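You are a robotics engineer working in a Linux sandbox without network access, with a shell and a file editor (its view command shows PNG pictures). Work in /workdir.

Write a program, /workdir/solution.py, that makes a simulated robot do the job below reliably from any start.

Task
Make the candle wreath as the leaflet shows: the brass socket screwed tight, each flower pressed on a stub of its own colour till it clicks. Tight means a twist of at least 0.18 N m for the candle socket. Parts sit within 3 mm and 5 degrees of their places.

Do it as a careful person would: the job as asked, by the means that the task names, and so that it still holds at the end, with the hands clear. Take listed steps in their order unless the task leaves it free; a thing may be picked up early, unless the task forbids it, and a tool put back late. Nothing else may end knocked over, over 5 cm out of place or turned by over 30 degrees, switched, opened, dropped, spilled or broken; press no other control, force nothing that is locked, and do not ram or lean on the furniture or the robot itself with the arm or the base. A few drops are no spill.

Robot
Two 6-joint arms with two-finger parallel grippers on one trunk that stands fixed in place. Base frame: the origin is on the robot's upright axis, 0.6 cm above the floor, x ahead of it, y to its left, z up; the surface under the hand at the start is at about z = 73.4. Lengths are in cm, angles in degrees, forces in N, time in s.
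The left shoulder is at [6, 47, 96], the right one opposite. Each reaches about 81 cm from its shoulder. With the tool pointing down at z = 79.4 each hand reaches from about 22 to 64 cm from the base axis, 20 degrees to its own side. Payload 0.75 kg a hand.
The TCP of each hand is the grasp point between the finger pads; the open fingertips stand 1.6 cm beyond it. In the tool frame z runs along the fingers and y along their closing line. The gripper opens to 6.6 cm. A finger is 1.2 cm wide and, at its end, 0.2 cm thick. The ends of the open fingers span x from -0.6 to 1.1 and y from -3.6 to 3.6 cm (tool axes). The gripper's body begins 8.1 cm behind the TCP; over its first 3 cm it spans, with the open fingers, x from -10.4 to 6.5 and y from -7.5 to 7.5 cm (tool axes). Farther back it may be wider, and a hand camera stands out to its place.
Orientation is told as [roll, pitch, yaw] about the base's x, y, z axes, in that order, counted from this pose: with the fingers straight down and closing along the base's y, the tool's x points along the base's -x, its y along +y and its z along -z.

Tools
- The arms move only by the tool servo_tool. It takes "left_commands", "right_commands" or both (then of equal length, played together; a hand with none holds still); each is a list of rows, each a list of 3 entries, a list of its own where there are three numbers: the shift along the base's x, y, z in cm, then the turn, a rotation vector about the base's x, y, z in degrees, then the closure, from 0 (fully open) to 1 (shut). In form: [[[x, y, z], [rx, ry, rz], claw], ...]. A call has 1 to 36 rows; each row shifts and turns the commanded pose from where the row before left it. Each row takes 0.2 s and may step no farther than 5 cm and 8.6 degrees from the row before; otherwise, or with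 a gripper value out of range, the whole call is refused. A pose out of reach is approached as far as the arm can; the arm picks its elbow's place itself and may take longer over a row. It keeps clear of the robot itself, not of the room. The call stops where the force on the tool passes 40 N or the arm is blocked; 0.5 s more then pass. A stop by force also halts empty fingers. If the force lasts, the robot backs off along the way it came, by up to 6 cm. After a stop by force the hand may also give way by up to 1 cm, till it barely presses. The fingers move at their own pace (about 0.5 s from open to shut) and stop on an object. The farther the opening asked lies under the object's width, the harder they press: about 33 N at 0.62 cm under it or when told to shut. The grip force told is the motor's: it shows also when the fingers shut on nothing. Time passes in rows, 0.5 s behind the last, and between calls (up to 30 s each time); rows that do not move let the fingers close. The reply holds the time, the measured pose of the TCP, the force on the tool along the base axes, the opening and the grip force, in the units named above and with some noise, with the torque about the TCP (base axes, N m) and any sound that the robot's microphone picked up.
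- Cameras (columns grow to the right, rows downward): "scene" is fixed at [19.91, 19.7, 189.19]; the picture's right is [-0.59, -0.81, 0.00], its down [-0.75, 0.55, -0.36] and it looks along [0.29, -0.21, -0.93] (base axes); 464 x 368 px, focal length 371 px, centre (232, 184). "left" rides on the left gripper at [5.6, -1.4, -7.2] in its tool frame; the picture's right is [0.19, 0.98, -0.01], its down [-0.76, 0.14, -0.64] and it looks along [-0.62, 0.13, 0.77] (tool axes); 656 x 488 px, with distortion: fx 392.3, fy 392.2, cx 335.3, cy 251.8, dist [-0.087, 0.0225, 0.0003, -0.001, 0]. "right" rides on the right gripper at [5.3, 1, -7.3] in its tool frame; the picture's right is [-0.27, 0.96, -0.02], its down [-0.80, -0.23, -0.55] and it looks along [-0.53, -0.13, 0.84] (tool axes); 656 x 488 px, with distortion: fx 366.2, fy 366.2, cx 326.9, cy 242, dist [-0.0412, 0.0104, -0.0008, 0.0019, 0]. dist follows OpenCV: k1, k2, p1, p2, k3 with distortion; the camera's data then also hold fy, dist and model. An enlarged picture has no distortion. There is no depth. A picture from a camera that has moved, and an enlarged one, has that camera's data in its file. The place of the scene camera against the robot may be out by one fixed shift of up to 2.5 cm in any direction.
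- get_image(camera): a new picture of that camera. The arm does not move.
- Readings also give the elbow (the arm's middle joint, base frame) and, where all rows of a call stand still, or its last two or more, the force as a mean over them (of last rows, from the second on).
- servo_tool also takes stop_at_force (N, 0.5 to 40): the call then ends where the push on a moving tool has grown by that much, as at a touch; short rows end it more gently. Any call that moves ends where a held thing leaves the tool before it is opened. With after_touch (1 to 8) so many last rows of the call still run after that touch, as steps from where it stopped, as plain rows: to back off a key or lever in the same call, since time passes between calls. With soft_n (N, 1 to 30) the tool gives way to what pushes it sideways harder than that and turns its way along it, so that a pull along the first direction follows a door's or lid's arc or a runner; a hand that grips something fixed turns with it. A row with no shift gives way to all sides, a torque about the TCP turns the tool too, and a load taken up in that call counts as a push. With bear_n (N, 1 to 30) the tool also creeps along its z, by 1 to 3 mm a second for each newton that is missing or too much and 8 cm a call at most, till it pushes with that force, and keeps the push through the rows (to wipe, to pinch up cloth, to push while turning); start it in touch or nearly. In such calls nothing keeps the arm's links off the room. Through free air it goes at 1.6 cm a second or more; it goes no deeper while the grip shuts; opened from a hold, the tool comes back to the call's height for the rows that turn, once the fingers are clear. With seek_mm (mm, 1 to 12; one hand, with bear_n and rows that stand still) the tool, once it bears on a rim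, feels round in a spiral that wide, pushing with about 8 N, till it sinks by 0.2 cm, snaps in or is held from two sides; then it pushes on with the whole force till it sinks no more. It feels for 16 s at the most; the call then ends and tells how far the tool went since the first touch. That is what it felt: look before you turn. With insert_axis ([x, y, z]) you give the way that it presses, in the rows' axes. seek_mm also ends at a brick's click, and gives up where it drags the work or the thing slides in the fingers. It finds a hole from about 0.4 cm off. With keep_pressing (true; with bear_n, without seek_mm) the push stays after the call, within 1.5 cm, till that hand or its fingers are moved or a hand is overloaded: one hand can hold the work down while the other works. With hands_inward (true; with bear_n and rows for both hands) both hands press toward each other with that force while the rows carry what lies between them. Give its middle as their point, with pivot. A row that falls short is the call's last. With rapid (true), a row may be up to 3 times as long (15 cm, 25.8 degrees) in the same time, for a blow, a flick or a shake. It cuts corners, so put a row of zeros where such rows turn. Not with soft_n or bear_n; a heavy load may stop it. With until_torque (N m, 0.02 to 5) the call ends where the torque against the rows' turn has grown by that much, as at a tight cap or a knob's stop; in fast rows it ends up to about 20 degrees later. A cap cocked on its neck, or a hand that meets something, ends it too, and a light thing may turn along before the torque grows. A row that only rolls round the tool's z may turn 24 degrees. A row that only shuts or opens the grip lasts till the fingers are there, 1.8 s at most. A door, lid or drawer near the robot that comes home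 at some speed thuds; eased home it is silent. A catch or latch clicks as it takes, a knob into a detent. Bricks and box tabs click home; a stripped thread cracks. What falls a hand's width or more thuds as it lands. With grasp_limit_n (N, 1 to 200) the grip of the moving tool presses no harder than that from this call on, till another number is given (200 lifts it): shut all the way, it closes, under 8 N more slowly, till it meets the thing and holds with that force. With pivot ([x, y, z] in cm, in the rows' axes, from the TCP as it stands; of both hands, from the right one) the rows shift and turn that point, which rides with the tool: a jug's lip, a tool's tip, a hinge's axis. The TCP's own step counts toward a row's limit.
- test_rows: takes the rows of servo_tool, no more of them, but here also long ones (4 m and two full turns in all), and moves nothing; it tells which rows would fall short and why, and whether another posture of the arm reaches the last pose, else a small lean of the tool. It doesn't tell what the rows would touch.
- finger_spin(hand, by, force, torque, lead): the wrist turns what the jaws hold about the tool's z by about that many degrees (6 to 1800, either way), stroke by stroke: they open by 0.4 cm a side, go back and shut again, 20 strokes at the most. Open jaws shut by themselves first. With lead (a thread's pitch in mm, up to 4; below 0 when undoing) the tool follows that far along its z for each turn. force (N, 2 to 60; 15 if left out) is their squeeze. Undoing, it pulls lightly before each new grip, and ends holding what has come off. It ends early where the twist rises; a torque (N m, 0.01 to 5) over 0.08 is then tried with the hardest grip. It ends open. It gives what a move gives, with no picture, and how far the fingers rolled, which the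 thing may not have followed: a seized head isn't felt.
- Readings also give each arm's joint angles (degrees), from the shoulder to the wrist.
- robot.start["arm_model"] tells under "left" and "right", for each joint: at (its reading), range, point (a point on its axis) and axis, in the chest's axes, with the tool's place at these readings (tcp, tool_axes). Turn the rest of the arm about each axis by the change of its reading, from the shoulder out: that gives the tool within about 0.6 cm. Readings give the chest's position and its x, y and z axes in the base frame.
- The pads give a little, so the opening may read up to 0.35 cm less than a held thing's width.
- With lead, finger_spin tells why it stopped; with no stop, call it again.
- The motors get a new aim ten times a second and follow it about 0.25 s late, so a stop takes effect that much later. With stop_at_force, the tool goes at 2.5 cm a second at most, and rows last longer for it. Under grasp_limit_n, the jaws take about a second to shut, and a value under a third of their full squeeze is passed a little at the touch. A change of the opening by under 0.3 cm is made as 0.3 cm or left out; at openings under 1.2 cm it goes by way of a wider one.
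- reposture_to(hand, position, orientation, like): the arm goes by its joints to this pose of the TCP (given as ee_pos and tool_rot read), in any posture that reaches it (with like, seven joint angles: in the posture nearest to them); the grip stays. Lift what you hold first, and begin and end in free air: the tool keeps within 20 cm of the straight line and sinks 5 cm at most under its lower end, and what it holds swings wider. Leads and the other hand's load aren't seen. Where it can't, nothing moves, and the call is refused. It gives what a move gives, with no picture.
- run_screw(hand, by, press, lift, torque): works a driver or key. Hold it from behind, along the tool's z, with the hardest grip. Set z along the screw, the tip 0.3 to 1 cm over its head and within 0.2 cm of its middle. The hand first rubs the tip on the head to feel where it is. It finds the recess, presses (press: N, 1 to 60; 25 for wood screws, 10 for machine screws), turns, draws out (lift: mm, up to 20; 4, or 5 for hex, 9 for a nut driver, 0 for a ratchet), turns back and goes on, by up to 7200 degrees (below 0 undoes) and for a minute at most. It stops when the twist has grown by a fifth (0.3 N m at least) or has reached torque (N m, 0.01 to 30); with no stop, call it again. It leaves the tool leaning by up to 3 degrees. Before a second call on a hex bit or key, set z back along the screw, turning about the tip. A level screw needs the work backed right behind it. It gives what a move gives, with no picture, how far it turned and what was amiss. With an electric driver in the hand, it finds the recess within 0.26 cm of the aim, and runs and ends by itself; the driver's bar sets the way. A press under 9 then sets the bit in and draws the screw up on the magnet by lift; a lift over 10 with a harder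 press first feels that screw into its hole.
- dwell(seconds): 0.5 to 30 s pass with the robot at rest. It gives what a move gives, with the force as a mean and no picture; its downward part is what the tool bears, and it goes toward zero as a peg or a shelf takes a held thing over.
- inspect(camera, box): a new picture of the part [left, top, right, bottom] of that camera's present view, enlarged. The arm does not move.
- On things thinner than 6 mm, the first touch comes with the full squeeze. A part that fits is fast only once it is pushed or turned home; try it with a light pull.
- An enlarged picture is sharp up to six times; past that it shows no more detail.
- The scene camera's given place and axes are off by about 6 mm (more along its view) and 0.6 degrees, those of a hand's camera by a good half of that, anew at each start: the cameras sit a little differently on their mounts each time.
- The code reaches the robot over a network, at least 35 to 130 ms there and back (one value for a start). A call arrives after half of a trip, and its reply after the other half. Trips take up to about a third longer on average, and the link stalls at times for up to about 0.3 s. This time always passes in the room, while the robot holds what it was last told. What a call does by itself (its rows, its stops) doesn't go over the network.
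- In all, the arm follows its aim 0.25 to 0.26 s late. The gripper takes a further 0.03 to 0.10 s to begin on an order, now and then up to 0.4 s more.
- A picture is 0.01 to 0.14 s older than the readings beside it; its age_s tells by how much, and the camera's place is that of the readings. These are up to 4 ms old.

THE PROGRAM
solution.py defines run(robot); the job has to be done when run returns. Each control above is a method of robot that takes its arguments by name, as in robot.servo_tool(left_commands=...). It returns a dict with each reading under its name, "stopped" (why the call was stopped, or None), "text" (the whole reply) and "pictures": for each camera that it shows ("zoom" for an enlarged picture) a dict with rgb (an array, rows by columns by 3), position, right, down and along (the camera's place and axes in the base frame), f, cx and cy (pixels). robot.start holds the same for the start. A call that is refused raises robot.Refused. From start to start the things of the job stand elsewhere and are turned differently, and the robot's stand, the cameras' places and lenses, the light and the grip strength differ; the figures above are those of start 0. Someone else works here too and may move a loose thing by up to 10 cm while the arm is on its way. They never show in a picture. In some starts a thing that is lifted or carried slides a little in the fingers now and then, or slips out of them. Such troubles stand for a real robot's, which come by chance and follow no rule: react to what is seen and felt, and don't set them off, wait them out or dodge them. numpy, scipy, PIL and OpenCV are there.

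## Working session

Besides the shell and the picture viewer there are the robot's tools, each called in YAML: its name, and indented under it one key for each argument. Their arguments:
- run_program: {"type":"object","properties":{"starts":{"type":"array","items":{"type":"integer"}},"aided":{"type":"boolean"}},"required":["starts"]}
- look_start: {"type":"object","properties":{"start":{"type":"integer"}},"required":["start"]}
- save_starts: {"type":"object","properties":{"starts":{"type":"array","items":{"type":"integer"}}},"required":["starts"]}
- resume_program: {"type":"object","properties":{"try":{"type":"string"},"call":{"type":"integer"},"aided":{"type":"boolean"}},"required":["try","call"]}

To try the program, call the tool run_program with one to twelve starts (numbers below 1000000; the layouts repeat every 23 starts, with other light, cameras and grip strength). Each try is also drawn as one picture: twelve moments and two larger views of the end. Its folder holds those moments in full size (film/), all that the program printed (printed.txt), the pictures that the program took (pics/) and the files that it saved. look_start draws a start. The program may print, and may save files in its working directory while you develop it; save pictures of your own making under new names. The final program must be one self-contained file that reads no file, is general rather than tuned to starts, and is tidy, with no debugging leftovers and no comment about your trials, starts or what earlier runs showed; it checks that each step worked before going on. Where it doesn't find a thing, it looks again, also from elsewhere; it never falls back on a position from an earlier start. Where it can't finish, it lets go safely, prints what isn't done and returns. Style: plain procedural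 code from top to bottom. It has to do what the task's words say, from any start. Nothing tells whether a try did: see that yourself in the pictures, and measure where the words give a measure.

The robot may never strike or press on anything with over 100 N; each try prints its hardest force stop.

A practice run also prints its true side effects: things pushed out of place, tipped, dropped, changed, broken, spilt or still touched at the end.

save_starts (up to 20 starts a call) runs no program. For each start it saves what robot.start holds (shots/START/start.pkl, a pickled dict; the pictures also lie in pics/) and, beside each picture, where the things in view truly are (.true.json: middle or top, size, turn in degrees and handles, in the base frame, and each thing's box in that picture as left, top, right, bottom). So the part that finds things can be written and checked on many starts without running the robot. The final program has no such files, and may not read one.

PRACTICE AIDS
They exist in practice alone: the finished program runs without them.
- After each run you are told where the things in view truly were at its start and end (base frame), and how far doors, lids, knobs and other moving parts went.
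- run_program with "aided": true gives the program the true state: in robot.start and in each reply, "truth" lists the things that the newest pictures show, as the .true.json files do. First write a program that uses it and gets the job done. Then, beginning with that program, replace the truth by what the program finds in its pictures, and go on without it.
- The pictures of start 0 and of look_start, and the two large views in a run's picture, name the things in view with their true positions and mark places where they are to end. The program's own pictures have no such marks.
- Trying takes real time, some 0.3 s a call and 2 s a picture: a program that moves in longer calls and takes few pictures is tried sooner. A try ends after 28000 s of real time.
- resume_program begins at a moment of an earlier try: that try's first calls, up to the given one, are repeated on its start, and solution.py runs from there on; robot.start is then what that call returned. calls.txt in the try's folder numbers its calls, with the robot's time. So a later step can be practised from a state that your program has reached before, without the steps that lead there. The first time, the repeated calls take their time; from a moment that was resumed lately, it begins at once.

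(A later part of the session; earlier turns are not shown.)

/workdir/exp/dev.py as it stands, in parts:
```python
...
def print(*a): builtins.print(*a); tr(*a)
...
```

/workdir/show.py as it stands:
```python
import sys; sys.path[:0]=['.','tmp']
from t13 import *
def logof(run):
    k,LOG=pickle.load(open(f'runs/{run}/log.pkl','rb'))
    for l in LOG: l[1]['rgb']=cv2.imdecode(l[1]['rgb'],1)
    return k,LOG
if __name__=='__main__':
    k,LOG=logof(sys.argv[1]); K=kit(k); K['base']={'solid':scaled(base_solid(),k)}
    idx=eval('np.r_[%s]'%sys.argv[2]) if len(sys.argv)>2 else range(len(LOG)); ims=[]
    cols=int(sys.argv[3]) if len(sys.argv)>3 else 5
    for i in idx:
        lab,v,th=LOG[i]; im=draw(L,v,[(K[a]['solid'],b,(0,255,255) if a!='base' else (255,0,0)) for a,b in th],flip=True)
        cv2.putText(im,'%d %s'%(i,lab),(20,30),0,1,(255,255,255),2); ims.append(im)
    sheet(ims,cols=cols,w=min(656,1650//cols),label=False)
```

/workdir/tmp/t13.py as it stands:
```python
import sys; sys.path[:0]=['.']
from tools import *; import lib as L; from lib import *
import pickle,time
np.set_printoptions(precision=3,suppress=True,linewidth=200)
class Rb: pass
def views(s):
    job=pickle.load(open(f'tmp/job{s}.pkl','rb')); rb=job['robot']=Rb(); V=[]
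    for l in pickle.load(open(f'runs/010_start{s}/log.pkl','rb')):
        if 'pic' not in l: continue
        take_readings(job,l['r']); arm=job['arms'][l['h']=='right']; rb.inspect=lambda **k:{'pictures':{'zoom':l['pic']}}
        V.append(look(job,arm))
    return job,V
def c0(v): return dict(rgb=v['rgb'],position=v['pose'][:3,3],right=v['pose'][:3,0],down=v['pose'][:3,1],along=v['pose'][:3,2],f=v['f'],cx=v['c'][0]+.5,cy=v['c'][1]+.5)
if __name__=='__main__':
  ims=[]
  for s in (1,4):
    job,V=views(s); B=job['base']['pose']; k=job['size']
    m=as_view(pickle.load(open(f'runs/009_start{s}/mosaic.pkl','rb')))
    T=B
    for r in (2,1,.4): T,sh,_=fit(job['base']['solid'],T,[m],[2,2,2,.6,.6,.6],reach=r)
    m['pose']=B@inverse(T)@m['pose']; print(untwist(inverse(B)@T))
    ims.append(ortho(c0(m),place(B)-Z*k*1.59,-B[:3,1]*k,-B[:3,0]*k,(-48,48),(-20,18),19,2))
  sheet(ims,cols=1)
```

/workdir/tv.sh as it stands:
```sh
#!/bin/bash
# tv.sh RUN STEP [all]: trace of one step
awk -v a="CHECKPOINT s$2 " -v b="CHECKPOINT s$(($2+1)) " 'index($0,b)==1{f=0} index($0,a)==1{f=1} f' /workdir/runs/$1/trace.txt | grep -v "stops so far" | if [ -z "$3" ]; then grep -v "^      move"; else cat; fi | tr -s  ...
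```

run_program:
  starts: [0,2,3,5,8,9,11,24]

```text
start 0: the program ran to its end; ended at 1662 s after 1216 calls; force stops 1, the hardest at 40 N; side effects: none; picture: runs/026_start0/film.png
truly, at the start (base frame, cm): leafy arc middle [68.5, 41.7, 75.2], turned 121.0 degrees; leafy arc middle [62.1, 20.5, 75.6], turned -134.0 degrees; leafy arc middle [67.9, -24.6, 75.6], turned -17.0 degrees; leafy arc middle [73.6, -40.1, 74.5], turned 86.0 degrees; brass drip ring middle [42.0, 24.7, 75.1], turned 8.0 degrees; battery candle middle [36.6, -6.1, 77.3], turned 55.0 degrees; clear chimney middle [48.9, -27.4, 79.5], turned 79.0 degrees; purple bow middle [47.0, 31.5, 76.8], turned -97.0 degrees; pink silk flower middle [37.4, 10.6, 75.0], turned -128.0 degrees; yellow silk flower middle [38.9, -34.2, 75.0], turned -61.0 degrees; pink silk flower middle [57.4, -39.6, 76.0], turned 176.0 degrees; yellow silk flower middle [39.1, -17.7, 75.0], turned 48.0 degrees; pink silk flower middle [48.3, -36.0, 76.0], turned -27.0 degrees; yellow silk flower middle [39.6, 40.6, 76.0], turned 147.0 degrees; pink silk flower middle [50.9, 46.3, 75.0], turned 167.0 degrees; yellow silk flower middle [56.4, 23.8, 76.0], turned -147.0 degrees
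truly, at the end (base frame, cm): leafy arc middle [47.2, 7.1, 77.1], turned 52.0 degrees; leafy arc middle [57.6, -1.7, 77.1], turned -130.0 degrees; leafy arc middle [56.8, 7.9, 77.1], turned -39.0 degrees; leafy arc middle [48.1, -2.5, 77.1], turned 140.0 degrees; brass drip ring middle [52.5, 2.6, 76.7], turned 7.0 degrees; battery candle middle [52.5, 2.6, 81.8], turned 74.0 degrees; clear chimney middle [52.6, 2.7, 81.3], turned 159.0 degrees; purple bow middle [41.9, 1.7, 78.5], turned 95.0 degrees; pink silk flower middle [48.9, 9.5, 79.8], turned 167.0 degrees; yellow silk flower middle [45.1, 5.0, 79.8], turned 81.0 degrees; pink silk flower middle [56.0, -4.1, 79.8], turned -105.0 degrees; yellow silk flower middle [50.1, -4.6, 79.8], turned -8.0 degrees; pink silk flower middle [45.6, -0.9, 79.8], turned -53.0 degrees; yellow silk flower middle [54.7, 10.0, 79.8], turned 67.0 degrees; pink silk flower middle [59.2, 6.2, 79.8], turned 59.0 degrees; yellow silk flower middle [59.7, 0.4, 79.8], turned 171.0 degrees
Trying again: the socket has slipped out of the fingers
Trying again: the socket has shifted
Trying again: the bow has slipped out of the fingers
Trying again: the bow does not go in
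ri85 so208 ar73 ar90 ar39 ar62 pi35 pi31 pi35 pi34 ye32 ye48 ye45 ye33 bo220 ca40 ch39
3205s cpu 198 mem 356

start 2: the program ran to its end; ended at 1526 s after 1058 calls; force stops 0; side effects: none; picture: runs/026_start2/film.png
truly, at the start (base frame, cm): leafy arc middle [38.8, 28.4, 76.0], turned 88.0 degrees; leafy arc middle [72.9, 17.8, 76.1], turned 45.0 degrees; leafy arc middle [58.1, -34.0, 76.6], turned 70.0 degrees; leafy arc middle [62.8, -51.3, 76.6], turned 132.0 degrees; brass drip ring middle [48.8, 14.8, 76.1], turned -172.0 degrees; battery candle middle [32.3, -25.9, 78.3], turned -147.0 degrees; clear chimney middle [35.9, -43.1, 80.6], turned 120.0 degrees; purple bow middle [51.8, 28.9, 76.1], turned 125.0 degrees; pink silk flower middle [39.0, -36.0, 77.1], turned -42.0 degrees; yellow silk flower middle [61.0, 8.7, 77.1], turned 73.0 degrees; pink silk flower middle [36.8, -1.1, 76.0], turned -76.0 degrees; yellow silk flower middle [35.2, -18.6, 76.0], turned -143.0 degrees; pink silk flower middle [63.2, 28.3, 77.1], turned 153.0 degrees; yellow silk flower middle [32.9, -55.1, 76.0], turned 155.0 degrees; pink silk flower middle [62.9, 20.3, 77.1], turned -128.0 degrees; yellow silk flower middle [45.0, -53.2, 77.1], turned 172.0 degrees
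truly, at the end (base frame, cm): leafy arc middle [45.0, -8.5, 78.1], turned 41.0 degrees; leafy arc middle [73.3, 16.0, 76.1], turned 28.0 degrees; leafy arc middle [55.0, -9.2, 78.1], turned -50.0 degrees; leafy arc middle [54.1, -19.1, 78.1], turned -140.0 degrees; brass drip ring middle [49.5, -13.8, 77.7], turned 138.0 degrees; battery candle middle [49.6, -13.8, 82.9], turned -151.0 degrees; clear chimney middle [49.6, -13.8, 82.4], turned 146.0 degrees; purple bow middle [38.7, -12.9, 79.6], turned 86.0 degrees; pink silk flower middle [52.0, -21.3, 80.9], turned 72.0 degrees; yellow silk flower middle [42.6, -10.2, 80.9], turned 53.0 degrees; pink silk flower middle [57.1, -11.4, 80.9], turned -65.0 degrees; yellow silk flower middle [53.2, -6.8, 80.9], turned -88.0 degrees; pink silk flower middle [47.2, -6.4, 80.9], turned 155.0 degrees; yellow silk flower middle [46.0, -20.8, 80.9], turned 148.0 degrees; pink silk flower middle [42.1, -16.2, 80.9], turned 44.0 degrees; yellow silk flower middle [56.6, -17.4, 80.9], turned -90.0 degrees
Trying again: the left arm does not reach its goal
Trying again: the left arm does not reach its goal
Trying again: the left arm does not reach its goal
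FAILED 5 the arc could not be fitted
Trying again: the bow is not where it was
ri72 so148 ar38 ar51 ar62 pi34 pi46 pi35 pi32 ye48 ye32 ye80 ye45 bo95 ca38 ch54
2715s cpu 179 mem 353

start 3: the program ran to its end; ended at 1451 s after 1069 calls; force stops 1, the hardest at 40 N; side effects: none; picture: runs/026_start3/film.png
truly, at the start (base frame, cm): leafy arc middle [54.5, 46.4, 76.6], turned 52.0 degrees; leafy arc middle [49.4, 30.8, 76.6], turned -17.0 degrees; leafy arc middle [66.7, -16.3, 76.6], turned 102.0 degrees; leafy arc middle [65.7, -29.5, 76.6], turned 14.0 degrees; brass drip ring middle [34.8, 17.5, 75.1], turned 119.0 degrees; battery candle middle [46.5, -27.5, 79.5], turned -157.0 degrees; clear chimney middle [36.1, -30.4, 79.7], turned 150.0 degrees; purple bow middle [60.2, 25.9, 76.2], turned 72.0 degrees; pink silk flower middle [67.0, 44.1, 77.1], turned -91.0 degrees; yellow silk flower middle [39.1, -1.9, 76.0], turned 29.0 degrees; pink silk flower middle [45.7, -37.8, 77.1], turned -60.0 degrees; yellow silk flower middle [38.1, -13.6, 76.0], turned 176.0 degrees; pink silk flower middle [39.5, 41.3, 76.0], turned -56.0 degrees; yellow silk flower middle [47.0, 45.1, 77.1], turned 126.0 degrees; pink silk flower middle [77.3, 40.5, 76.0], turned 176.0 degrees; yellow silk flower middle [54.2, -24.6, 77.1], turned 64.0 degrees
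truly, at the end (base frame, cm): leafy arc middle [59.4, 0.7, 78.2], turned -135.0 degrees; leafy arc middle [59.5, 10.7, 78.2], turned -46.0 degrees; leafy arc middle [49.3, 0.7, 78.2], turned 134.0 degrees; leafy arc middle [49.4, 10.9, 78.2], turned 45.0 degrees; brass drip ring middle [54.5, 5.7, 77.8], turned 135.0 degrees; battery candle middle [54.4, 5.7, 83.1], turned -37.0 degrees; clear chimney middle [54.4, 5.8, 82.6], turned -2.0 degrees; purple bow middle [43.4, 5.9, 79.7], turned 90.0 degrees; pink silk flower middle [61.9, 8.7, 81.0], turned -131.0 degrees; yellow silk flower middle [61.8, 2.6, 81.0], turned 11.0 degrees; pink silk flower middle [47.0, 2.7, 81.0], turned -76.0 degrees; yellow silk flower middle [47.1, 8.9, 81.0], turned 144.0 degrees; pink silk flower middle [57.4, -1.7, 81.0], turned -174.0 degrees; yellow silk flower middle [57.6, 13.1, 81.0], turned 35.0 degrees; pink silk flower middle [51.5, 13.1, 81.0], turned 56.0 degrees; yellow silk flower middle [51.3, -1.6, 81.0], turned 59.0 degrees
Trying again: the base is not where it was
Trying again: the left arm does not reach its goal
ri50 so174 ar50 ar103 ar37 ar63 pi34 pi47 pi31 pi49 ye59 ye52 ye47 ye35 bo98 ca37 ch36
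2957s cpu 196 mem 355

start 5: the program ran to its end; ended at 1425 s after 947 calls; force stops 0; side effects: none; picture: runs/026_start5/film.png
truly, at the start (base frame, cm): leafy arc middle [64.3, 41.0, 76.9], turned -122.0 degrees; leafy arc middle [64.0, 22.5, 76.9], turned -65.0 degrees; leafy arc middle [63.3, -11.2, 76.9], turned -104.0 degrees; leafy arc middle [71.0, -37.8, 75.9], turned -160.0 degrees; brass drip ring middle [41.5, 25.0, 76.5], turned 63.0 degrees; battery candle middle [39.5, 4.7, 78.6], turned 155.0 degrees; clear chimney middle [41.3, -26.7, 80.8], turned 138.0 degrees; purple bow middle [73.8, 36.8, 77.1], turned 145.0 degrees; pink silk flower middle [50.7, 33.6, 77.4], turned -164.0 degrees; yellow silk flower middle [59.3, 30.7, 77.4], turned -23.0 degrees; pink silk flower middle [48.9, 50.6, 76.4], turned -153.0 degrees; yellow silk flower middle [42.1, -37.3, 76.4], turned 4.0 degrees; pink silk flower middle [59.7, 53.0, 76.4], turned 4.0 degrees; yellow silk flower middle [57.6, -38.9, 76.4], turned 26.0 degrees; pink silk flower middle [48.5, -35.4, 77.4], turned -14.0 degrees; yellow silk flower middle [41.9, -11.2, 77.4], turned -156.0 degrees
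truly, at the end (base frame, cm): leafy arc middle [58.2, 2.5, 78.4], turned -133.0 degrees; leafy arc middle [58.0, 12.0, 78.4], turned -43.0 degrees; leafy arc middle [48.7, 2.2, 78.4], turned 136.0 degrees; leafy arc middle [48.5, 11.7, 78.4], turned 47.0 degrees; brass drip ring middle [53.4, 7.0, 78.0], turned 49.0 degrees; battery candle middle [53.3, 7.1, 83.1], turned -115.0 degrees; clear chimney middle [53.5, 7.0, 82.5], turned -33.0 degrees; purple bow middle [42.9, 6.8, 79.8], turned -89.0 degrees; pink silk flower middle [56.4, 0.2, 81.1], turned 124.0 degrees; yellow silk flower middle [60.4, 4.4, 81.1], turned -20.0 degrees; pink silk flower middle [50.3, 14.0, 81.1], turned -102.0 degrees; yellow silk flower middle [46.3, 9.8, 81.1], turned -42.0 degrees; pink silk flower middle [60.3, 10.1, 81.1], turned 0.0 degrees; yellow silk flower middle [50.7, 0.0, 81.1], turned 38.0 degrees; pink silk flower middle [46.5, 4.0, 81.1], turned -28.0 degrees; yellow silk flower middle [56.1, 14.1, 81.1], turned -96.0 degrees
ri70 so126 ar40 ar39 ar58 ar58 pi43 pi33 pi45 pi37 ye48 ye35 ye31 ye56 bo68 ca37 ch57
2780s cpu 201 mem 320

start 8: the program ran to its end; ended at 1633 s after 1127 calls; force stops 3, the hardest at 40 N; side effects: none; picture: runs/026_start8/film.png
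truly, at the start (base frame, cm): leafy arc middle [71.5, 47.5, 75.8], turned 144.0 degrees; leafy arc middle [65.4, 24.4, 75.8], turned 120.0 degrees; leafy arc middle [64.8, -13.7, 75.8], turned -139.0 degrees; leafy arc middle [66.6, -34.9, 75.8], turned 135.0 degrees; brass drip ring middle [54.5, 26.5, 75.3], turned -21.0 degrees; battery candle middle [39.0, -23.0, 77.6], turned -142.0 degrees; clear chimney middle [51.1, -19.5, 79.9], turned 14.0 degrees; purple bow middle [75.7, 36.5, 75.9], turned -91.0 degrees; pink silk flower middle [58.4, 47.0, 76.3], turned 155.0 degrees; yellow silk flower middle [39.9, -2.8, 75.2], turned 43.0 degrees; pink silk flower middle [44.9, 30.0, 76.3], turned 152.0 degrees; yellow silk flower middle [50.3, -40.4, 75.2], turned 20.0 degrees; pink silk flower middle [45.6, 41.7, 76.3], turned 14.0 degrees; yellow silk flower middle [62.8, -25.9, 76.3], turned -122.0 degrees; pink silk flower middle [65.5, 38.7, 76.3], turned -172.0 degrees; yellow silk flower middle [57.9, -40.6, 75.2], turned 89.0 degrees
truly, at the end (base frame, cm): leafy arc middle [49.4, 11.5, 77.4], turned 47.0 degrees; leafy arc middle [59.8, 1.8, 77.4], turned -132.0 degrees; leafy arc middle [49.8, 1.4, 77.4], turned 137.0 degrees; leafy arc middle [59.4, 11.9, 77.4], turned -43.0 degrees; brass drip ring middle [54.6, 6.6, 76.9], turned -80.0 degrees; battery candle middle [54.7, 6.6, 82.2], turned -21.0 degrees; clear chimney middle [54.7, 6.7, 81.7], turned 124.0 degrees; purple bow middle [43.6, 6.1, 78.8], turned -88.0 degrees; pink silk flower middle [58.0, -0.7, 80.1], turned 57.0 degrees; yellow silk flower middle [62.1, 3.8, 80.1], turned 60.0 degrees; pink silk flower middle [51.3, 13.9, 80.1], turned 169.0 degrees; yellow silk flower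 middle [47.1, 9.4, 80.1], turned 172.0 degrees; pink silk flower middle [47.4, 3.3, 80.1], turned 158.0 degrees; yellow silk flower middle [51.9, -0.9, 80.1], turned -83.0 degrees; pink silk flower middle [61.9, 9.9, 80.1], turned 176.0 degrees; yellow silk flower middle [57.4, 14.1, 80.1], turned -143.0 degrees
Trying again: the socket sits askew
Trying again: the arc is not where it was
ri52 so171 ar72 ar41 ar38 ar81 pi74 pi34 pi46 pi35 ye32 ye51 ye47 ye61 bo84 ca69 ch68
3372s cpu 175 mem 339

start 9: the program ran to its end; ended at 1475 s after 1080 calls; force stops 0; side effects: none; picture: runs/026_start9/film.png
truly, at the start (base frame, cm): leafy arc middle [66.8, 30.4, 75.6], turned -133.0 degrees; leafy arc middle [64.2, 6.3, 75.6], turned -94.0 degrees; leafy arc middle [63.4, -31.5, 75.6], turned -60.0 degrees; leafy arc middle [66.6, -48.3, 75.6], turned -95.0 degrees; brass drip ring middle [44.5, 9.2, 75.2], turned 70.0 degrees; battery candle middle [48.0, -46.5, 78.5], turned -76.0 degrees; clear chimney middle [58.4, -53.3, 79.7], turned -68.0 degrees; purple bow middle [57.9, 36.7, 75.8], turned 164.0 degrees; pink silk flower middle [71.6, 20.8, 75.0], turned -99.0 degrees; yellow silk flower middle [34.5, -22.7, 75.0], turned -168.0 degrees; pink silk flower middle [47.7, 19.6, 76.1], turned 39.0 degrees; yellow silk flower middle [38.9, -35.2, 76.1], turned 170.0 degrees; pink silk flower middle [38.9, 19.4, 75.0], turned -120.0 degrees; yellow silk flower middle [36.3, -53.6, 75.0], turned 3.0 degrees; pink silk flower middle [52.4, 27.4, 76.1], turned 97.0 degrees; yellow silk flower middle [51.8, -27.7, 76.1], turned -43.0 degrees
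truly, at the end (base frame, cm): leafy arc middle [55.9, -16.5, 77.2], turned -137.0 degrees; leafy arc middle [46.1, -16.2, 77.2], turned 133.0 degrees; leafy arc middle [56.3, -6.5, 77.2], turned -47.0 degrees; leafy arc middle [46.3, -6.3, 77.2], turned 43.0 degrees; brass drip ring middle [51.2, -11.4, 76.8], turned -7.0 degrees; battery candle middle [51.2, -11.4, 82.0], turned -32.0 degrees; clear chimney middle [51.3, -11.3, 81.5], turned -20.0 degrees; purple bow middle [40.2, -11.1, 78.6], turned 88.0 degrees; pink silk flower middle [43.8, -14.2, 79.9], turned -164.0 degrees; yellow silk flower middle [54.4, -4.2, 79.9], turned -81.0 degrees; pink silk flower middle [58.5, -8.6, 79.9], turned -34.0 degrees; yellow silk flower middle [47.9, -18.6, 79.9], turned -130.0 degrees; pink silk flower middle [53.9, -18.8, 79.9], turned -123.0 degrees; yellow silk flower middle [44.0, -8.2, 79.9], turned 175.0 degrees; pink silk flower middle [48.4, -4.0, 79.9], turned 21.0 degrees; yellow silk flower middle [58.3, -14.6, 79.9], turned -97.0 degrees
Trying again: the ring has slipped out of the fingers
Trying again: the arc is not where it was
Trying again: the arc has slipped out of the fingers
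Trying again: the pink flower is not where it was
ri76 so100 ar54 ar86 ar38 ar94 pi55 pi52 pi37 pi76 ye96 ye33 ye34 ye33 bo69 ca40 ch41
2783s cpu 190 mem 346

start 11: the program ran to its end; ended at 1546 s after 1040 calls; force stops 0; side effects: none; picture: runs/026_start11/film.png
truly, at the start (base frame, cm): leafy arc middle [74.5, 37.6, 75.7], turned 102.0 degrees; leafy arc middle [63.2, 23.8, 76.7], turned 42.0 degrees; leafy arc middle [69.1, -11.3, 76.7], turned 109.0 degrees; leafy arc middle [74.0, -31.7, 76.7], turned -124.0 degrees; brass drip ring middle [31.9, 38.4, 75.3], turned -138.0 degrees; battery candle middle [42.3, -10.3, 78.4], turned -165.0 degrees; clear chimney middle [49.0, -19.0, 80.6], turned -111.0 degrees; purple bow middle [56.2, 44.8, 76.3], turned 159.0 degrees; pink silk flower middle [51.7, 50.4, 76.2], turned 95.0 degrees; yellow silk flower middle [40.7, 1.4, 76.2], turned -56.0 degrees; pink silk flower middle [42.9, 44.3, 77.2], turned -124.0 degrees; yellow silk flower middle [51.1, -28.1, 77.2], turned -162.0 degrees; pink silk flower middle [61.3, -11.7, 77.2], turned -61.0 degrees; yellow silk flower middle [42.2, 32.3, 77.2], turned -8.0 degrees; pink silk flower middle [57.8, 53.2, 76.2], turned 180.0 degrees; yellow silk flower middle [58.5, -38.6, 76.2], turned 117.0 degrees
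truly, at the end (base frame, cm): leafy arc middle [50.6, 11.9, 78.2], turned 54.0 degrees; leafy arc middle [59.8, 13.3, 78.2], turned -36.0 degrees; leafy arc middle [52.0, 2.7, 78.2], turned 143.0 degrees; leafy arc middle [61.2, 4.1, 78.2], turned -126.0 degrees; brass drip ring middle [55.9, 8.0, 77.8], turned -70.0 degrees; battery candle middle [55.9, 8.0, 82.8], turned -138.0 degrees; clear chimney middle [56.0, 8.0, 82.3], turned 0.0 degrees; purple bow middle [45.8, 6.4, 79.6], turned 98.0 degrees; pink silk flower middle [59.7, 1.6, 80.8], turned 105.0 degrees; yellow silk flower middle [63.1, 6.2, 80.8], turned -87.0 degrees; pink silk flower middle [52.1, 14.3, 80.8], turned -55.0 degrees; yellow silk flower middle [48.7, 9.8, 80.8], turned 145.0 degrees; pink silk flower middle [49.6, 4.2, 80.8], turned 156.0 degrees; yellow silk flower middle [57.7, 15.2, 80.8], turned -75.0 degrees; pink silk flower middle [62.3, 11.8, 80.8], turned 112.0 degrees; yellow silk flower middle [54.1, 0.8, 80.8], turned -146.0 degrees
Trying again: the arc has slipped out of the fingers
ri68 so141 ar51 ar80 ar60 ar126 pi34 pi33 pi44 pi33 ye35 ye33 ye37 ye35 bo49 ca75 ch39
2918s cpu 171 mem 339

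start 24: the program ran to its end; ended at 1764 s after 1334 calls; force stops 0; side effects: none; picture: runs/026_start24/film.png
truly, at the start (base frame, cm): leafy arc middle [77.5, 39.7, 76.8], turned 103.0 degrees; leafy arc middle [74.2, 22.3, 76.8], turned -48.0 degrees; leafy arc middle [69.0, -11.7, 76.8], turned -46.0 degrees; leafy arc middle [70.7, -34.2, 76.8], turned 9.0 degrees; brass drip ring middle [36.4, 25.5, 75.3], turned -32.0 degrees; battery candle middle [44.9, 0.9, 78.6], turned -93.0 degrees; clear chimney middle [47.2, -33.5, 80.9], turned 58.0 degrees; purple bow middle [60.1, 50.3, 76.4], turned -80.0 degrees; pink silk flower middle [51.8, 44.1, 77.3], turned 20.0 degrees; yellow silk flower middle [59.5, 26.9, 77.3], turned 175.0 degrees; pink silk flower middle [47.7, 22.4, 76.2], turned 173.0 degrees; yellow silk flower middle [48.2, -8.7, 77.3], turned -46.0 degrees; pink silk flower middle [52.9, -21.0, 77.3], turned 162.0 degrees; yellow silk flower middle [57.5, -38.7, 76.2], turned 171.0 degrees; pink silk flower middle [72.8, 52.2, 76.2], turned -10.0 degrees; yellow silk flower middle [44.9, -28.1, 77.3], turned 56.0 degrees
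truly, at the end (base frame, cm): leafy arc middle [57.1, 14.5, 78.4], turned 43.0 degrees; leafy arc middle [66.9, 14.1, 78.4], turned -48.0 degrees; leafy arc middle [56.6, 4.6, 78.4], turned 132.0 degrees; leafy arc middle [66.5, 4.2, 78.4], turned -137.0 degrees; brass drip ring middle [61.8, 9.4, 78.0], turned -34.0 degrees; battery candle middle [61.8, 9.3, 83.2], turned -111.0 degrees; clear chimney middle [61.9, 9.3, 82.7], turned 176.0 degrees; purple bow middle [51.0, 9.8, 79.8], turned 87.0 degrees; pink silk flower middle [69.2, 12.0, 81.1], turned 61.0 degrees; yellow silk flower middle [65.1, 16.5, 81.1], turned 63.0 degrees; pink silk flower middle [59.1, 16.7, 81.1], turned -65.0 degrees; yellow silk flower middle [68.9, 6.0, 81.1], turned -47.0 degrees; pink silk flower middle [54.4, 6.7, 81.1], turned 83.0 degrees; yellow silk flower middle [58.5, 2.2, 81.1], turned -27.0 degrees; pink silk flower middle [64.5, 2.0, 81.1], turned -72.0 degrees; yellow silk flower middle [54.7, 12.7, 81.1], turned 73.0 degrees
Trying again: the fingers have missed the base
Trying again: the arc is not where it was
Trying again: the pink flower is not where it was
Trying again: the pink flower is not where it was
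ri70 so110 ar113 ar74 ar62 ar105 pi53 pi68 pi34 pi35 ye35 ye34 ye43 ye51 bo219 ca86 ch73
3399s cpu 182 mem 359
```

```bash
cd /workdir; cp -r src tmp/src_026; ./tv.sh 026_start2 5 all | head -50 | cut -c1-160; grep -n "stopped" runs/026_*/trace.txt | grep -v "torque grew" | cut -c1-210
```

```text
CHECKPOINT s5 433 t 714.7
STEP arc
 #433 draw_nearer arc
 #433 set_aside pink flower
 #433 grasp pink flower left wide 5.8
 fit[91] pink flower [-.01 -.1 .03 .07 -.15 0.] [.58] at [10.5 35.14 -1.48] tilt .2
 move z82.69 [.02 .07 .28] [-.1 -.3 -.1] [1.6 -1. 2.5]
 fit[92] pink flower [-.04 .03 .05 .2 .11 0.] [.59 .53] at [10.45 35.18 -1.43] tilt .3
 move z80.33 [-.06 .06 -.24] [-0. .2 -.1] [-10.6 5.5 1.]
 move z79.46 [-.24 -.29 -.01] [.1 .3 -.2] [-12.9 6.8 .3]
 move z78.88 [-.11 .04 -.1] [.1 .3 -.1] [-13.2 6.1 1.9]
 jaws 2.81 tw before -.01
 q [-25. 61. 42. -1. 62. 4.] lean 15 w 2.81 True
 move z81.83 [-0. .05 -.46] [.2 -0. -0.] [.5 -.7 -4.2]
 fit[93] pink flower [-.14 0. -.03 -.04 -.96 .01] [.48] at [10.59 35.14 1.17] tilt .9 w [2.81]
 fit[94] pink flower [0. -0. -.01 -.12 .03 .03] [.48] at [10.58 35.14 1.17] tilt .9 w [2.81]
 #444 put_down left
 #444 bring_over left
 q [-44. 15. 125. 22. 42. -106.] lean 15 w 2.81 None
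 fit[94] pink flower [-.01 0. .02 .18 .06 -.05] [.57] at [-20.11 40. 1.3] tilt .9 w [2.81]
 fit[95] pink flower [0. -0. -0. -.01 -0. 0.] [.58] at [-20.12 40. 1.3] tilt .9 w [2.81]
 move z78.87 [.21 -.14 .17] [.1 -.4 -.1] [1.1 -2. 2.7]
 move z78.27 [.01 -0. -.02] [-.2 -0. -.1] [-.1 -.8 3.]
 move z77.92 [-.08 .07 -.13] [.3 .5 -0.] [-4. 4.1 2.8]
 move* z77.67 [-.02 .05 .1] [.2 .2 .1] [-1.1 1.8 7.]
 move* z77.42 [.21 -.09 .36] [-0. -.4 -.3] [-2.2 .7 14.4]
 #451 open_hand left
 jaws 5.8 tw before .11
 fit[95] arc [-.35 .16 .32 -2.26 .13 -3.02] [.81] at [19.46 34.34 -1.48] tilt 10.8
 move z80.25 [-.09 .08 -.24] [.2 0. 0.] [-12.1 6.6 3.1]
 move z79.55 [-.07 .02 -.16] [.3 .3 0.] [-11.8 5.9 2.9]
 move* z78.35 [.18 -.12 .62] [-.3 -.8 -.2] [-7. 3.3 5.3]
Trying again: the left arm does not reach its goal
 #459 open_hand left
 jaws 1.5 tw before -.01
 #475 survey
 #475 draw_nearer arc
 fit[96] arc [-.44 .22 .39 -1.66 .45 -3.2] [.79] at [19.62 33.99 -1.39] tilt 11.4
 move z80.33 [-.03 .07 -.2] [.3 .7 -.2] [-12.1 6.9 2.5]
 move z79.63 [-.07 .05 -.38] [.4 .7 -.1] [-10.8 6.6 3.5]
 move* z78.43 [.35 -.18 .61] [-.4 -1. 0.] [3.1 -.3 3.8]
Trying again: the left arm does not reach its goal
 #480 open_hand left
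 jaws 1.5 tw before -.02
 #496 survey
 #496 draw_nearer arc
 fit[97] arc [-.07 -0. .04 -3.43 -2.29 .09] [.81] at [20.2 33.27 -1.79] tilt 7.1
 move z79.97 [-.02 .05 -.27] [.5 .6 .1] [-12.3 6.6 1.7]
 move z79.27 [-.01 -.06 .16] [.1 -.1 -.3] [3.9 -1.4 1.3]
 move* z78.07 [.12 -.17 .77] [-.4 -.7 .2] [-5.6 4.2 5.9]
runs/026_start0/trace.txt:165:      #198 stopped in row 12 (left hand): the held thing left the tool; the commanded pose is now the measured one
runs/026_start0/trace.txt:288:      #353 stopped in row 12 (left hand): the force on the tool passed its limit at 40 N (the readings are from after the stop); the commanded pose is now the measured one
runs/026_start0/trace.txt:1011:      #939 stopped in row 9 (left hand): the held thing left the tool; the commanded pose is now the measured one
runs/026_start11/trace.txt:302:      #337 stopped in row 4 (right hand): the held thing left the tool; the commanded pose is now the measured one
runs/026_start3/trace.txt:216:      #264 stopped in row 12 (left hand): the force on the tool passed its limit at 40 N (the readings are from after the stop); the commanded pose is now the measured one
runs/026_start8/trace.txt:202:      #264 stopped in row 12 (left hand): the force on the tool passed its limit at 40 N (the readings are from after the stop); the commanded pose is now the measured one
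runs/026_start8/trace.txt:209:      #270 stopped in row 10 (left hand): the force on the tool passed its limit at 40 N (the readings are from after the stop); the commanded pose is now the measured one
runs/026_start8/trace.txt:210:      #271 stopped in row 3 (left hand): the force on the tool passed its limit at 40 N (the readings are from after the stop); the commanded pose is now the measured one
runs/026_start9/trace.txt:32:      #86 stopped in row 5 (right hand): the held thing left the tool; the commanded pose is now the measured one
runs/026_start9/trace.txt:395:      #425 stopped in row 6 (left hand): the held thing left the tool; the commanded pose is now the measured one
```

```bash
cd /workdir && f(){ sed -n "$2p" runs/$1/trace.txt | tr -s ' ' | sed 's/\[ /[/g; s/ \]/]/g; s/\([[ -]\)0\.\([0-9]\)/\1.\2/g; s/array(//g; s/[),]//g; s/ w \[\]//' | cut -c1-130; echo; }; f 026_start0 276,296; f 026_start3 204,226; f 026_start8 190,228
```

```text
 push 11 z78.86 [-.05 -.01 -.14] [.2 .2 4.7] [-.7 .1 18.1] q5 -15 tw .24
 push 11 z78.69 [-.03 .05 -.17] [.1 .1 4.5] [3.5 -3.4 17.5] q5 -13 tw .20
 push 11 z78.58 [-.04 .04 -.11] [.2 .2 4.6] [2.1 -2.3 16.8] q5 -11 tw .22
 push 11 z78.11 [-.26 .22 -.47] [.5 .5 2.8] [2.8 -2.3 15.9] q5 -7 tw -.03
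 push 11 z78.08 [.02 .01 -.03] [0. -0. 4.2] [6.2 -5.8 17.7] q5 -7 tw .15
 push 11 z78.07 [-.01 .03 -0.] [-.1 .1 5.3] [4.2 -3.4 16.5] q5 -6 tw .33
 push 11 z78.07 [.01 .05 -0.] [-.1 .2 5.6] [.9 -.7 17.2] q5 -4 tw .42
 push 11 z78.07 [.01 .02 -0.] [-.1 .2 5.3] [-5.2 4.8 17.9] q5 -4 tw .41
 #348 open_hand left
 jaws 3.19 tw before .35
 base #352 [.54 .63 .55 .58 .45 .59 .55 .6 .52 .6 .54 .61 .53 .62 .54 .65 .53 .65 .53 .65] [.57 -.37 -.09] [[-.08 .06 -.15] [-0.  
 fit[53] socket [-.01 0. -.07 .2 -.25 -4.05] [.59 .69] at [-.05 .04 .13] tilt .4
 #353 stopped in row 12 (left hand: the force on the tool passed its limit at 40 N (the readings are from after the stop; the comm
 #353 check socket
 base #355 [.13 .1 .6 .6] [-1.27 1.06 2.86] [[-.07 -.06 -.05] [.06 -.07 -.06]]
 fit[55] socket [.02 -.01 .02 -.36 -.06 .5] [.69 .64] at [-.03 .03 .15] tilt .5
 fit[57] ring [.01 0. -.01 -0. -0. 0.] [.77 .66] at [-.02 -.01 .01] tilt .4
RESULT socket [.04 -.07 .49]
CHECKPOINT s2 355 t 578.1
STEP arc
 #355 grasp base left wide 5.0

 push 11 z79.92 [-.01 -.01 -.15] [-0. -0. 4.2] [3.8 -3.6 15.2] q5 -39 tw .27
 push 11 z79.79 [-.04 0. -.13] [.1 .1 3.7] [2. -2.6 15.2] q5 -37 tw .20
 push 11 z79.35 [-.09 .01 -.44] [.1 .2 3.4] [1.6 -2. 15.1] q5 -34 tw .15
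 push 11 z78.85 [-.17 .05 -.51] [.2 .2 3.] [6.5 -5.2 14.] q5 -32 tw .16
 push 11 z78.81 [0. -0. -.04] [.1 -0. 4.6] [.6 -1.1 17.3] q5 -32 tw .34
 push 11 z78.81 [-0. .01 0.] [.1 0. 5.3] [-4.7 3.6 17.5] q5 -30 tw .44
 push 11 z78.81 [0. 0. 0.] [.1 0. 4.9] [-5.2 4.2 17.2] q5 -30 tw .35
 push 11 z78.81 [.01 -.01 -0.] [0. 0. 5.9] [1.5 -.9 17.3] q5 -29 tw .50
 #259 open_hand left
 jaws 3.36 tw before .38
 base #263 [.54 .75 .53 .67 .53 .74 .53 .75 .47 .74 .48 .66 .53 .75 .55 .68 .54 .75 .54 .75] [.26 .13 -.29] [[-.05 .09 -.11] [.03 
 fit[42] socket [.02 .03 -.09 .39 -.11 4.16] [.67 .49] at [-0. .04 .14] tilt .2
 #264 stopped in row 12 (left hand: the force on the tool passed its limit at 40 N (the readings are from after the stop; the comm
 #264 check socket
 base #266 lost [.12 .13 .36 .18]
Trying again: the base is not where it was
 #267 open_hand left
 jaws 4.34 tw before -.06
 #285 survey
 #285 second_look socket
 #285 take_post left socket
 q [-44. 17. 109. 13. 25. 18.] lean 29 w 6.58 None
 #286 take_post right socket

 push 11 z78.40 [0. .02 -.12] [.3 .3 1.6] [-.5 .7 16.2] q5 11 tw -.02
 push 11 z78.27 [.01 .02 -.13] [.4 .2 .8] [1.8 -.4 15.6] q5 13 tw -.15
 push 11 z78.23 [.02 -.01 -.04] [.3 .1 1.9] [5.1 -4.2 14.3] q5 14 tw .01
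 push 11 z78.17 [-.01 .01 -.06] [.3 .2 2.4] [1.1 -1.1 15.6] q5 16 tw .13
 push 11 z78.10 [.05 .02 -.07] [.4 .2 2.9] [5.8 -4.8 16.2] q5 17 tw .21
 push 11 z78.03 [.03 -.01 -.07] [.2 0. 3.7] [4.6 -4.4 16.4] q5 19 tw .29
 push 11 z78.01 [.02 -.01 -.02] [-.1 .1 4.8] [7.7 -7.2 16.3] q5 20 tw .53
 push 11 z78.01 [.03 .02 0.] [-.1 .1 4.4] [-2.9 1.4 16.9] q5 20 tw .45
 #259 open_hand left
 jaws 3.75 tw before .4
 base #263 [.56 .65 .56 .64 .55 .71 .56 .71 .55 .63 .43 .71 .55 .64 .55 .63 .54 .73 .55 .72] [.33 .1 136.62] [[-.07 -.1  -.13] [.0
 fit[32] socket [-.03 .03 -.07 .42 .26 -1.35] [.61 .8] at [-0. .04 .16] tilt .2
 #264 stopped in row 12 (left hand: the force on the tool passed its limit at 40 N (the readings are from after the stop; the comm
 #264 check socket
 base #266 [.19 .17 .48 .4] [-.01 1.24 1.72] [[-.06 -.02 -.27] [.01 .1  -.46]]
 fit[34] socket [.03 -.02 .42 1.92 1.86 6.76] [.6 .55] at [.01 .01 .58] tilt 2.8
Trying again: the socket sits askew
 #267 open_hand left
 jaws 4.41 tw before .0
 #270 stopped in row 10 (left hand: the force on the tool passed its limit at 40 N (the readings are from after the stop; the comm
 #271 stopped in row 3 (left hand: the force on the tool passed its limit at 40 N (the readings are from after the stop; the comma
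 #288 survey
 #288 second_look socket
 #288 take_post left socket
 q [-41. 18. 108. 2. 32. 39.] lean 22 w 6.60 None
 #289 take_post right socket
 q [46. 44. 73. 50. 32. -30.] lean 45 w 6.60 None
 #290 check socket
 base #292 [.78 .75 .78 .75] [.06 -.08 .13] [[.01 -.03 -.05] [.04 .05 -.01]]
 fit[36] socket [-.01 -0. -.38 -2.8 -.07 -2.99] [.78 .81] at [-0. 0. .2] tilt .0
 fit[38] ring [-.01 -.02 .01 0. 0. -0.] [.82 .77] at [-.02 .01 .04] tilt .5
RESULT socket [0. -.02 .03]
CHECKPOINT s2 292 t 525.4
STEP arc
 #292 grasp base left wide 5.2
 fit[38] base [.07 .09 .06 -.03 .04 -.16] [.79] at [-0. 0. 0.] tilt .1
 move z82.23 [.27 -.13 .24] [-.4 -.4 .2] [.8 -.4 1.6]
 fit[39] base [-0. .02 .01 -0. -0. .04] [.79 .76] at [0. -0. 0.] tilt .0
 move z79.74 [.13 .01 -.03] [-.1 -.1 .1] [.7 -.9 1.9]
```

```bash
cd /workdir && python3 show.py 026_start2 95,96,97 3; grep -n "does not reach" -B8 runs/026_start3/trace.txt | tr -s ' ' | cut -c1-150
```

```text
290- #337 check arc
291- base #339 [0.81 0.73 0.81 0.73] [-0.01 0.01 0.02] [array([ 0.02, -0.04, -0.07]), array([-0. , -0.01, -0.01])]
292- fit[57] arc [ 0.08 -0.01 0.03 0.35 -0.36 0.19] [0.91 0.81] at [5.75 5.66 0.09] tilt 0.5 w []
293-RESULT arc [0.08 0.03 0.54]
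294-CHECKPOINT s3 339 t 531.3
295-STEP arc
296- #339 grasp arc left wide 5.6
297- fit[59] arc [-0.08 -0.19 0.35 -1.65 6.34 0.03] [0.93] at [ 1.48 36.76 -0.71] tilt 6.5 w []
298:Trying again: the left arm does not reach its goal
```

View /workdir/tmp/a.png

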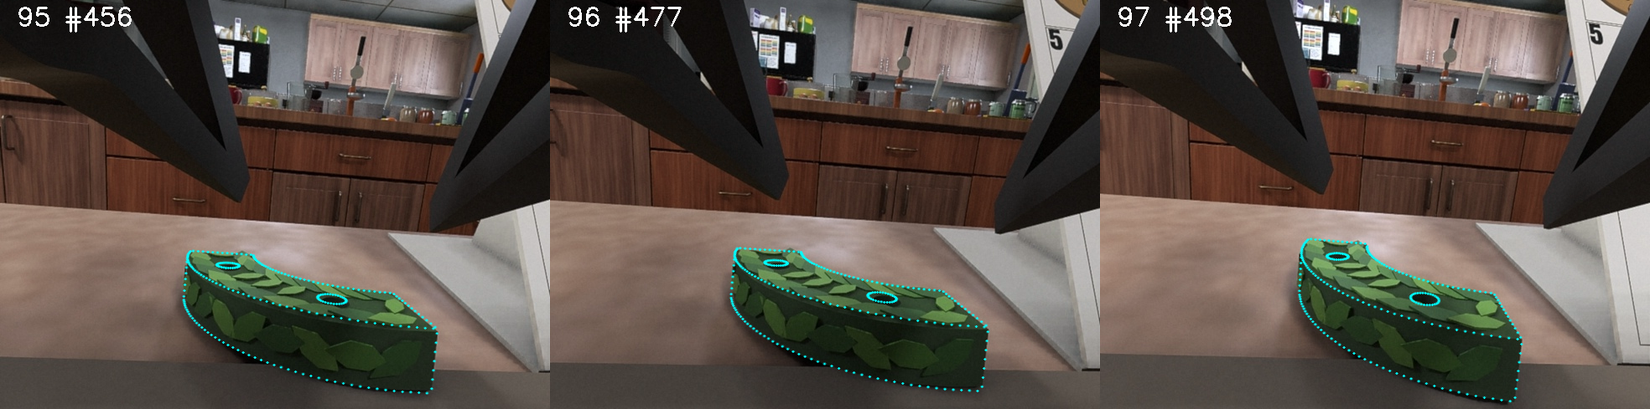

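```bash
cd /workdir && cat > sock.py <<'EOF'
import sys,re,glob
for run in sys.argv[1:]:
  for f in sorted(glob.glob(f'runs/{run}*/trace.txt')):
    print('==',f.split('/')[1]); on=False; o=[]; z0=None
    for l in open(f):
        if 'screw_down' in l: on=True
        if not on: continue
        if 'RESULT socket' in l: break
        m=re.search(r'push \d+ z([\d.]+) .* ([-\d.]+) *\] q5 (\S+) tw (\S+)',l)
        if m:
            z=float(m[1]); z0=z0 or z; o.append('%s:%d'%(m[3],round(float(m[4])*100))+('(%.1f)'%(z-z0) if z-z0<-.3 and len(o)%3==0 else ''))
        elif 'stopped' in l: o.append('STOP')
        elif 'jaws' in l: o.append('w'+l.split()[1])
        elif 'base #' in l:
            m=re.search(r'\] \[([^\]]*)\] \[array',l); y=float(m[1].split()[2]) if m else 999
            if 'STOP' in o or abs(y)>3 or len(o)>7: print(' ',' '.join(o),'yaw %.0f'%y)
            o=[]; z0=None
        elif 'Trying' in l: print('  ',l.strip())
EOF
python3 sock.py 026; grep -n "finger_force\|grip" -i runs/026_start0/calls.txt | head -3; head -c 600 runs/026_start0/calls.txt; ls runs/026_start0
```

```text
== 026_start0
   Trying again: the socket has slipped out of the fingers
  w2.85 -150:-2 -60:6 29:5 STOP w1.5 yaw -0
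   Trying again: the socket has shifted
  w2.96 -150:-4 -61:-1 STOP -34:-41 -35:-6 -35:24 -33:29 -31:34 -29:25 -27:25 -24:12 -22:10 -20:16 -19:26 -17:32(-0.5) -15:24 -13:20 -11:22(-0.9) -7:-3 -7:15 -6:33(-1.4) -4:42 -4:41 w3.19 yaw -0
  STOP yaw 3
== 026_start11
  w2.8 -150:-1 -61:0 29:0 115:4 w4.62 yaw -16
  w2.86 -150:5 -61:2 29:0 STOP 48:-24 48:8 49:24 51:20 53:17(-0.4) 55:15 57:32 59:26(-0.6) 61:13 63:25 66:6(-1.1) 66:17 69:21 70:32(-1.1) 72:36 73:25 74:30(-1.2) 76:35 78:29 79:37(-1.2) 80:34 81:44 w3.33 yaw -0
   yaw -10
== 026_start2
  w3.08 -150:-2 -61:4 STOP -47:-27 -47:2 -47:28 -44:27 -43:25 -41:30 -39:27 -37:35 -36:43 -36:42 w4.65 yaw -0
== 026_start24
  w2.98 -150:4 STOP -109:-43 -109:-11 -109:7 -109:34 -107:36 -107:37 -107:40 w4.58 yaw 45
== 026_start3
  -6:0 84:5 114:10 w4.61 yaw 90
  w3.1 -150:-3 -61:4 29:8 115:-1 w4.61 yaw 135
  w3.17 -150:3 -60:9 29:2 115:5 w4.56 yaw 107
  w3.1 -150:5 -60:7 STOP -41:-28 -42:4 -41:18 -39:27 -37:20 -34:15(-1.0) -32:16 -32:34 -30:44(-1.5) -30:35 -29:50 w3.36 yaw -0
  STOP yaw 999
   Trying again: the base is not where it was
== 026_start5
  w2.88 -150:3 STOP -110:-32 -110:-2 -110:31 -110:50 -110:51 w4.56 yaw -0
== 026_start8
  w3.06 -150:3 -61:10 28:8 STOP 78:-5 80:5 82:5 83:6 86:6 87:13 90:2 91:5 93:6 96:9 98:7 100:7 101:9 103:8 106:6 108:4 109:10 112:4 114:7 115:8 118:8 119:6 122:5 123:3 w4.65 yaw -90
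  w3.15 -150:7 -60:7 STOP -8:-21 -8:13 -7:29(-0.4) -5:30 -3:28 -1:28(-0.7) 1:19 4:14 6:12(-1.0) 8:7 11:-2 13:-15(-1.3) 14:1 16:13 17:21(-1.5) 19:29 20:53 20:45(-1.6) w3.75 yaw 137
  STOP yaw 2
   Trying again: the socket sits askew
  w4.41 STOP STOP yaw 0
== 026_start9
  w3.06 -150:0 -61:5 STOP -19:-29 -19:5 -18:28 -17:36 -17:33 -15:41 -15:39 w4.6 yaw -0
1 3.8 s servo_tool
2 7.6 s servo_tool
3 7.7 s inspect
4 7.7 s inspect
5 7.8 s inspect
6 7.9 s inspect
7 8.0 s inspect
8 8.1 s inspect
9 8.2 s inspect
10 8.2 s inspect
11 15.0 s servo_tool
12 15.1 s inspect
13 18.1 s servo_tool
14 18.1 s inspect
15 21.9 s servo_tool
16 22.0 s inspect
17 25.5 s servo_tool
18 25.6 s inspect
19 29.2 s servo_tool
20 29.2 s inspect
21 35.5 s servo_tool
22 35.6 s inspect
23 38.9 s servo_tool
24 39.0 s inspect
25 42.8 s servo_tool
26 42.8 s inspect
27 46.4 s servo_tool
28 46.5 s inspect
29 53.9 s servo_tool
30 61.8 s servo_tool
31 61.9 s inspect
32 65.2 s servo_tool
3calls.txt
film
film.png
log.pkl
pics
printed.txt
s0.pkl
s1.pkl
s10.pkl
s11.pkl
s12.pkl
s13.pkl
s14.pkl
s15.pkl
s16.pkl
s17.pkl
s2.pkl
s3.pkl
s4.pkl
s5.pkl
s6.pkl
s7.pkl
s8.pkl
s9.pkl
solution.py
trace.txt
views.pkl
```

```bash
cd /workdir && ./tv.sh 026_start3 1 | sed -n '/screw_down/,$p' | grep "base #\|push" | cut -c1-175 | head -34; ./tv.sh 026_start11 1 | sed -n '/screw_down/,$p' | grep "base #" | cut -c1-130
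```

```text
 push 11 z80.72 [-.07 .07 -.38] [.1 .2 .1] [-3.3 2.4 9.6] q5 -6 tw .00
 push 11 z80.67 [.04 -.01 -.06] [-.1 .6 .8] [-5.6 3.8 11.2] q5 84 tw .05
 push 11 z80.66 [.04 -.01 -.01] [.2 .6 .5] [-6.1 4.3 10.7] q5 114 tw .10
 base #194 [.7 .7 .59 .64 .71 .7 .7 .7 .71 .63 .71 .7 .71 .69 .71 .65 .72 .71 .72 .71] [-.04 .01 89.89] [[-.01 .01 -.09] [.01 0.  -.04]]
 push 11 z80.99 [.04 .01 -.03] [-.2 -.2 .1] [1.7 -1.3 15.2] q5 -150 tw -.03
 push 11 z80.97 [.05 .07 -.02] [-.1 .3 .5] [-3.3 2.7 12.8] q5 -61 tw .04
 push 11 z80.94 [.06 -.06 -.03] [.3 .3 .2] [1.5 -2.1 12.8] q5 29 tw .08
 push 11 z80.91 [-.05 -.07 -.03] [.2 -.1 0.] [3.6 -4.1 14.7] q5 115 tw -.01
 base #206 [.69 .71 .68 .7 .7 .63 .7 .71 .69 .69 .7 .66 .67 .7 .57 .64 .69 .72 .69 .72] [.06 .07 134.97] [[-.01 .02 -.06] [0.  0.  -.03]]
 push 11 z80.92 [.02 .01 -.04] [-.1 -.3 .1] [.7 -.9 13.2] q5 -150 tw .01
 push 11 z80.88 [0. -.01 -.04] [0. .3 .2] [5.5 -4.6 14.6] q5 -60 tw .03
 push 11 z80.85 [.01 -.02 -.03] [.3 .3 .1] [4.4 -3.9 13.4] q5 29 tw .02
 push 11 z80.80 [-.03 -.01 -.05] [.2 -.1 .3] [5.2 -5. 14.7] q5 115 tw .03
 base #218 [.67 .72 .66 .71 .67 .66 .65 .71 .54 .64 .66 .71 .67 .71 .66 .64 .66 .72 .66 .72] [.01 -.02 -.03] [[-.02 .02 -.07] [.01 0.  -.03]]
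 push 11 z80.42 [.01 .01 -.02] [-.1 -.1 -0.] [3.6 -2.6 13.8] q5 -150 tw .03
 push 11 z80.35 [-.04 -.12 -.07] [-.2 .3 .3] [-2. 1.2 12.4] q5 -60 tw .09
 push 11 z80.29 [-.09 .04 -.06] [.9 .9 .4] [-7. 6.1 14.2] q5 29 tw .02
 push 11 z80.29 [-.03 .11 -.01] [1. .3 .3] [.5 -.3 5.1] q5 115 tw .05
 base #230 [.7 .7 .69 .66 .7 .74 .59 .66 .61 .72 .63 .72 .68 .71 .69 .64 .69 .75 .69 .75] [.15 .29 107.08] [[-.01 .04 -.08] [0.  -.01 -.03]]
 push 11 z80.73 [.02 .01 -.03] [-.2 -.2 -0.] [5.1 -3.8 14.2] q5 -150 tw -.08
 push 11 z80.68 [-.08 -.03 -.05] [-.1 .3 .1] [-1.8 .4 13.3] q5 -60 tw .03
 push 11 z80.67 [0. .12 -.01] [.6 .5 .3] [-3. 1.6 14.] q5 30 tw .05
 push 11 z80.65 [.16 -.02 -.03] [.3 -.4 .3] [3.7 -3.4 13.5] q5 114 tw .02
 base #242 [.69 .74 .57 .66 .6 .72 .64 .72 .69 .71 .69 .64 .69 .7 .69 .67 .68 .74 .68 .74] [-.07 -.17 .02] [[-0.  .04 -.08] [-.01 -.01 -.02]]
 push 11 z80.33 [.02 .02 -.03] [-.1 -.1 -0.] [-.1 .4 14.5] q5 -150 tw .05
 push 11 z80.28 [.03 -.01 -.05] [-.1 .2 .4] [-2.2 2.2 12.] q5 -60 tw .07
 push 11 z80.23 [-.03 .01 -.05] [-.2 .3 70.5] [1.6 -1.5 1.2] q5 -41 tw -.28
 push 11 z80.18 [.04 .03 -.04] [-.1 -.1 2.8] [5. -3.4 17.4] q5 -42 tw .04
 push 11 z80.07 [-.06 .01 -.11] [-.1 0. 3.7] [-1.5 .8 16.4] q5 -41 tw .18
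 push 11 z79.92 [-.01 -.01 -.15] [-0. -0. 4.2] [3.8 -3.6 15.2] q5 -39 tw .27
 push 11 z79.79 [-.04 0. -.13] [.1 .1 3.7] [2. -2.6 15.2] q5 -37 tw .20
 push 11 z79.35 [-.09 .01 -.44] [.1 .2 3.4] [1.6 -2. 15.1] q5 -34 tw .15
 push 11 z78.85 [-.17 .05 -.51] [.2 .2 3.] [6.5 -5.2 14.] q5 -32 tw .16
 push 11 z78.81 [0. -0. -.04] [.1 -0. 4.6] [.6 -1.1 17.3] q5 -32 tw .34
 base #178 [.74 .74 .64 .66 .74 .66 .74 .72 .75 .67 .75 .72 .76 .69 .76 .67 .74 .74 .74 .74] [.02 -.02 -.09] [[-.01 .01 -.13] [-0.
 base #190 [.78 .75 .67 .67 .78 .67 .72 .67 .77 .69 .77 .67 .77 .7 .78 .68 .78 .75 .78 .75] [-.01 -.01 -16.19] [[-.01 .01 -.11] [-
 base #202 [.75 .75 .63 .66 .75 .66 .71 .66 .74 .69 .74 .67 .74 .7 .75 .67 .74 .75 .74 .75] [-.06 -.04 -.09] [[.01 .03 -.11] [-.01
 base #214 [.75 .75 .63 .67 .74 .66 .71 .67 .73 .69 .72 .67 .74 .72 .74 .67 .74 .75 .74 .75] [-.05 -.03 -.03] [[.01 .01 -.12] [-0.
 base #226 [.73 .75 .64 .67 .72 .66 .68 .66 .7 .69 .71 .68 .71 .72 .72 .67 .73 .75 .73 .75] [-.04 -.13 .04] [[0.  .02 -.12] [-0.  
 base #238 [.73 .76 .62 .67 .72 .67 .69 .67 .71 .69 .7 .68 .71 .73 .73 .68 .72 .76 .72 .76] [-.1 .09 .05] [[-0.  .01 -.11] [0.  .0
 base #271 [.55 .74 .53 .65 .55 .65 .56 .65 .55 .68 .53 .65 .54 .66 .54 .66 .55 .74 .55 .74] [-.2 -.6 -.4] [[.02 0.  -.15] [0.  0.
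 base #274 [.22 .18 .81 .75] [-.28 .87 -10.22] [[0.  -.02 -.04] [0.  .04 -.03]]
```

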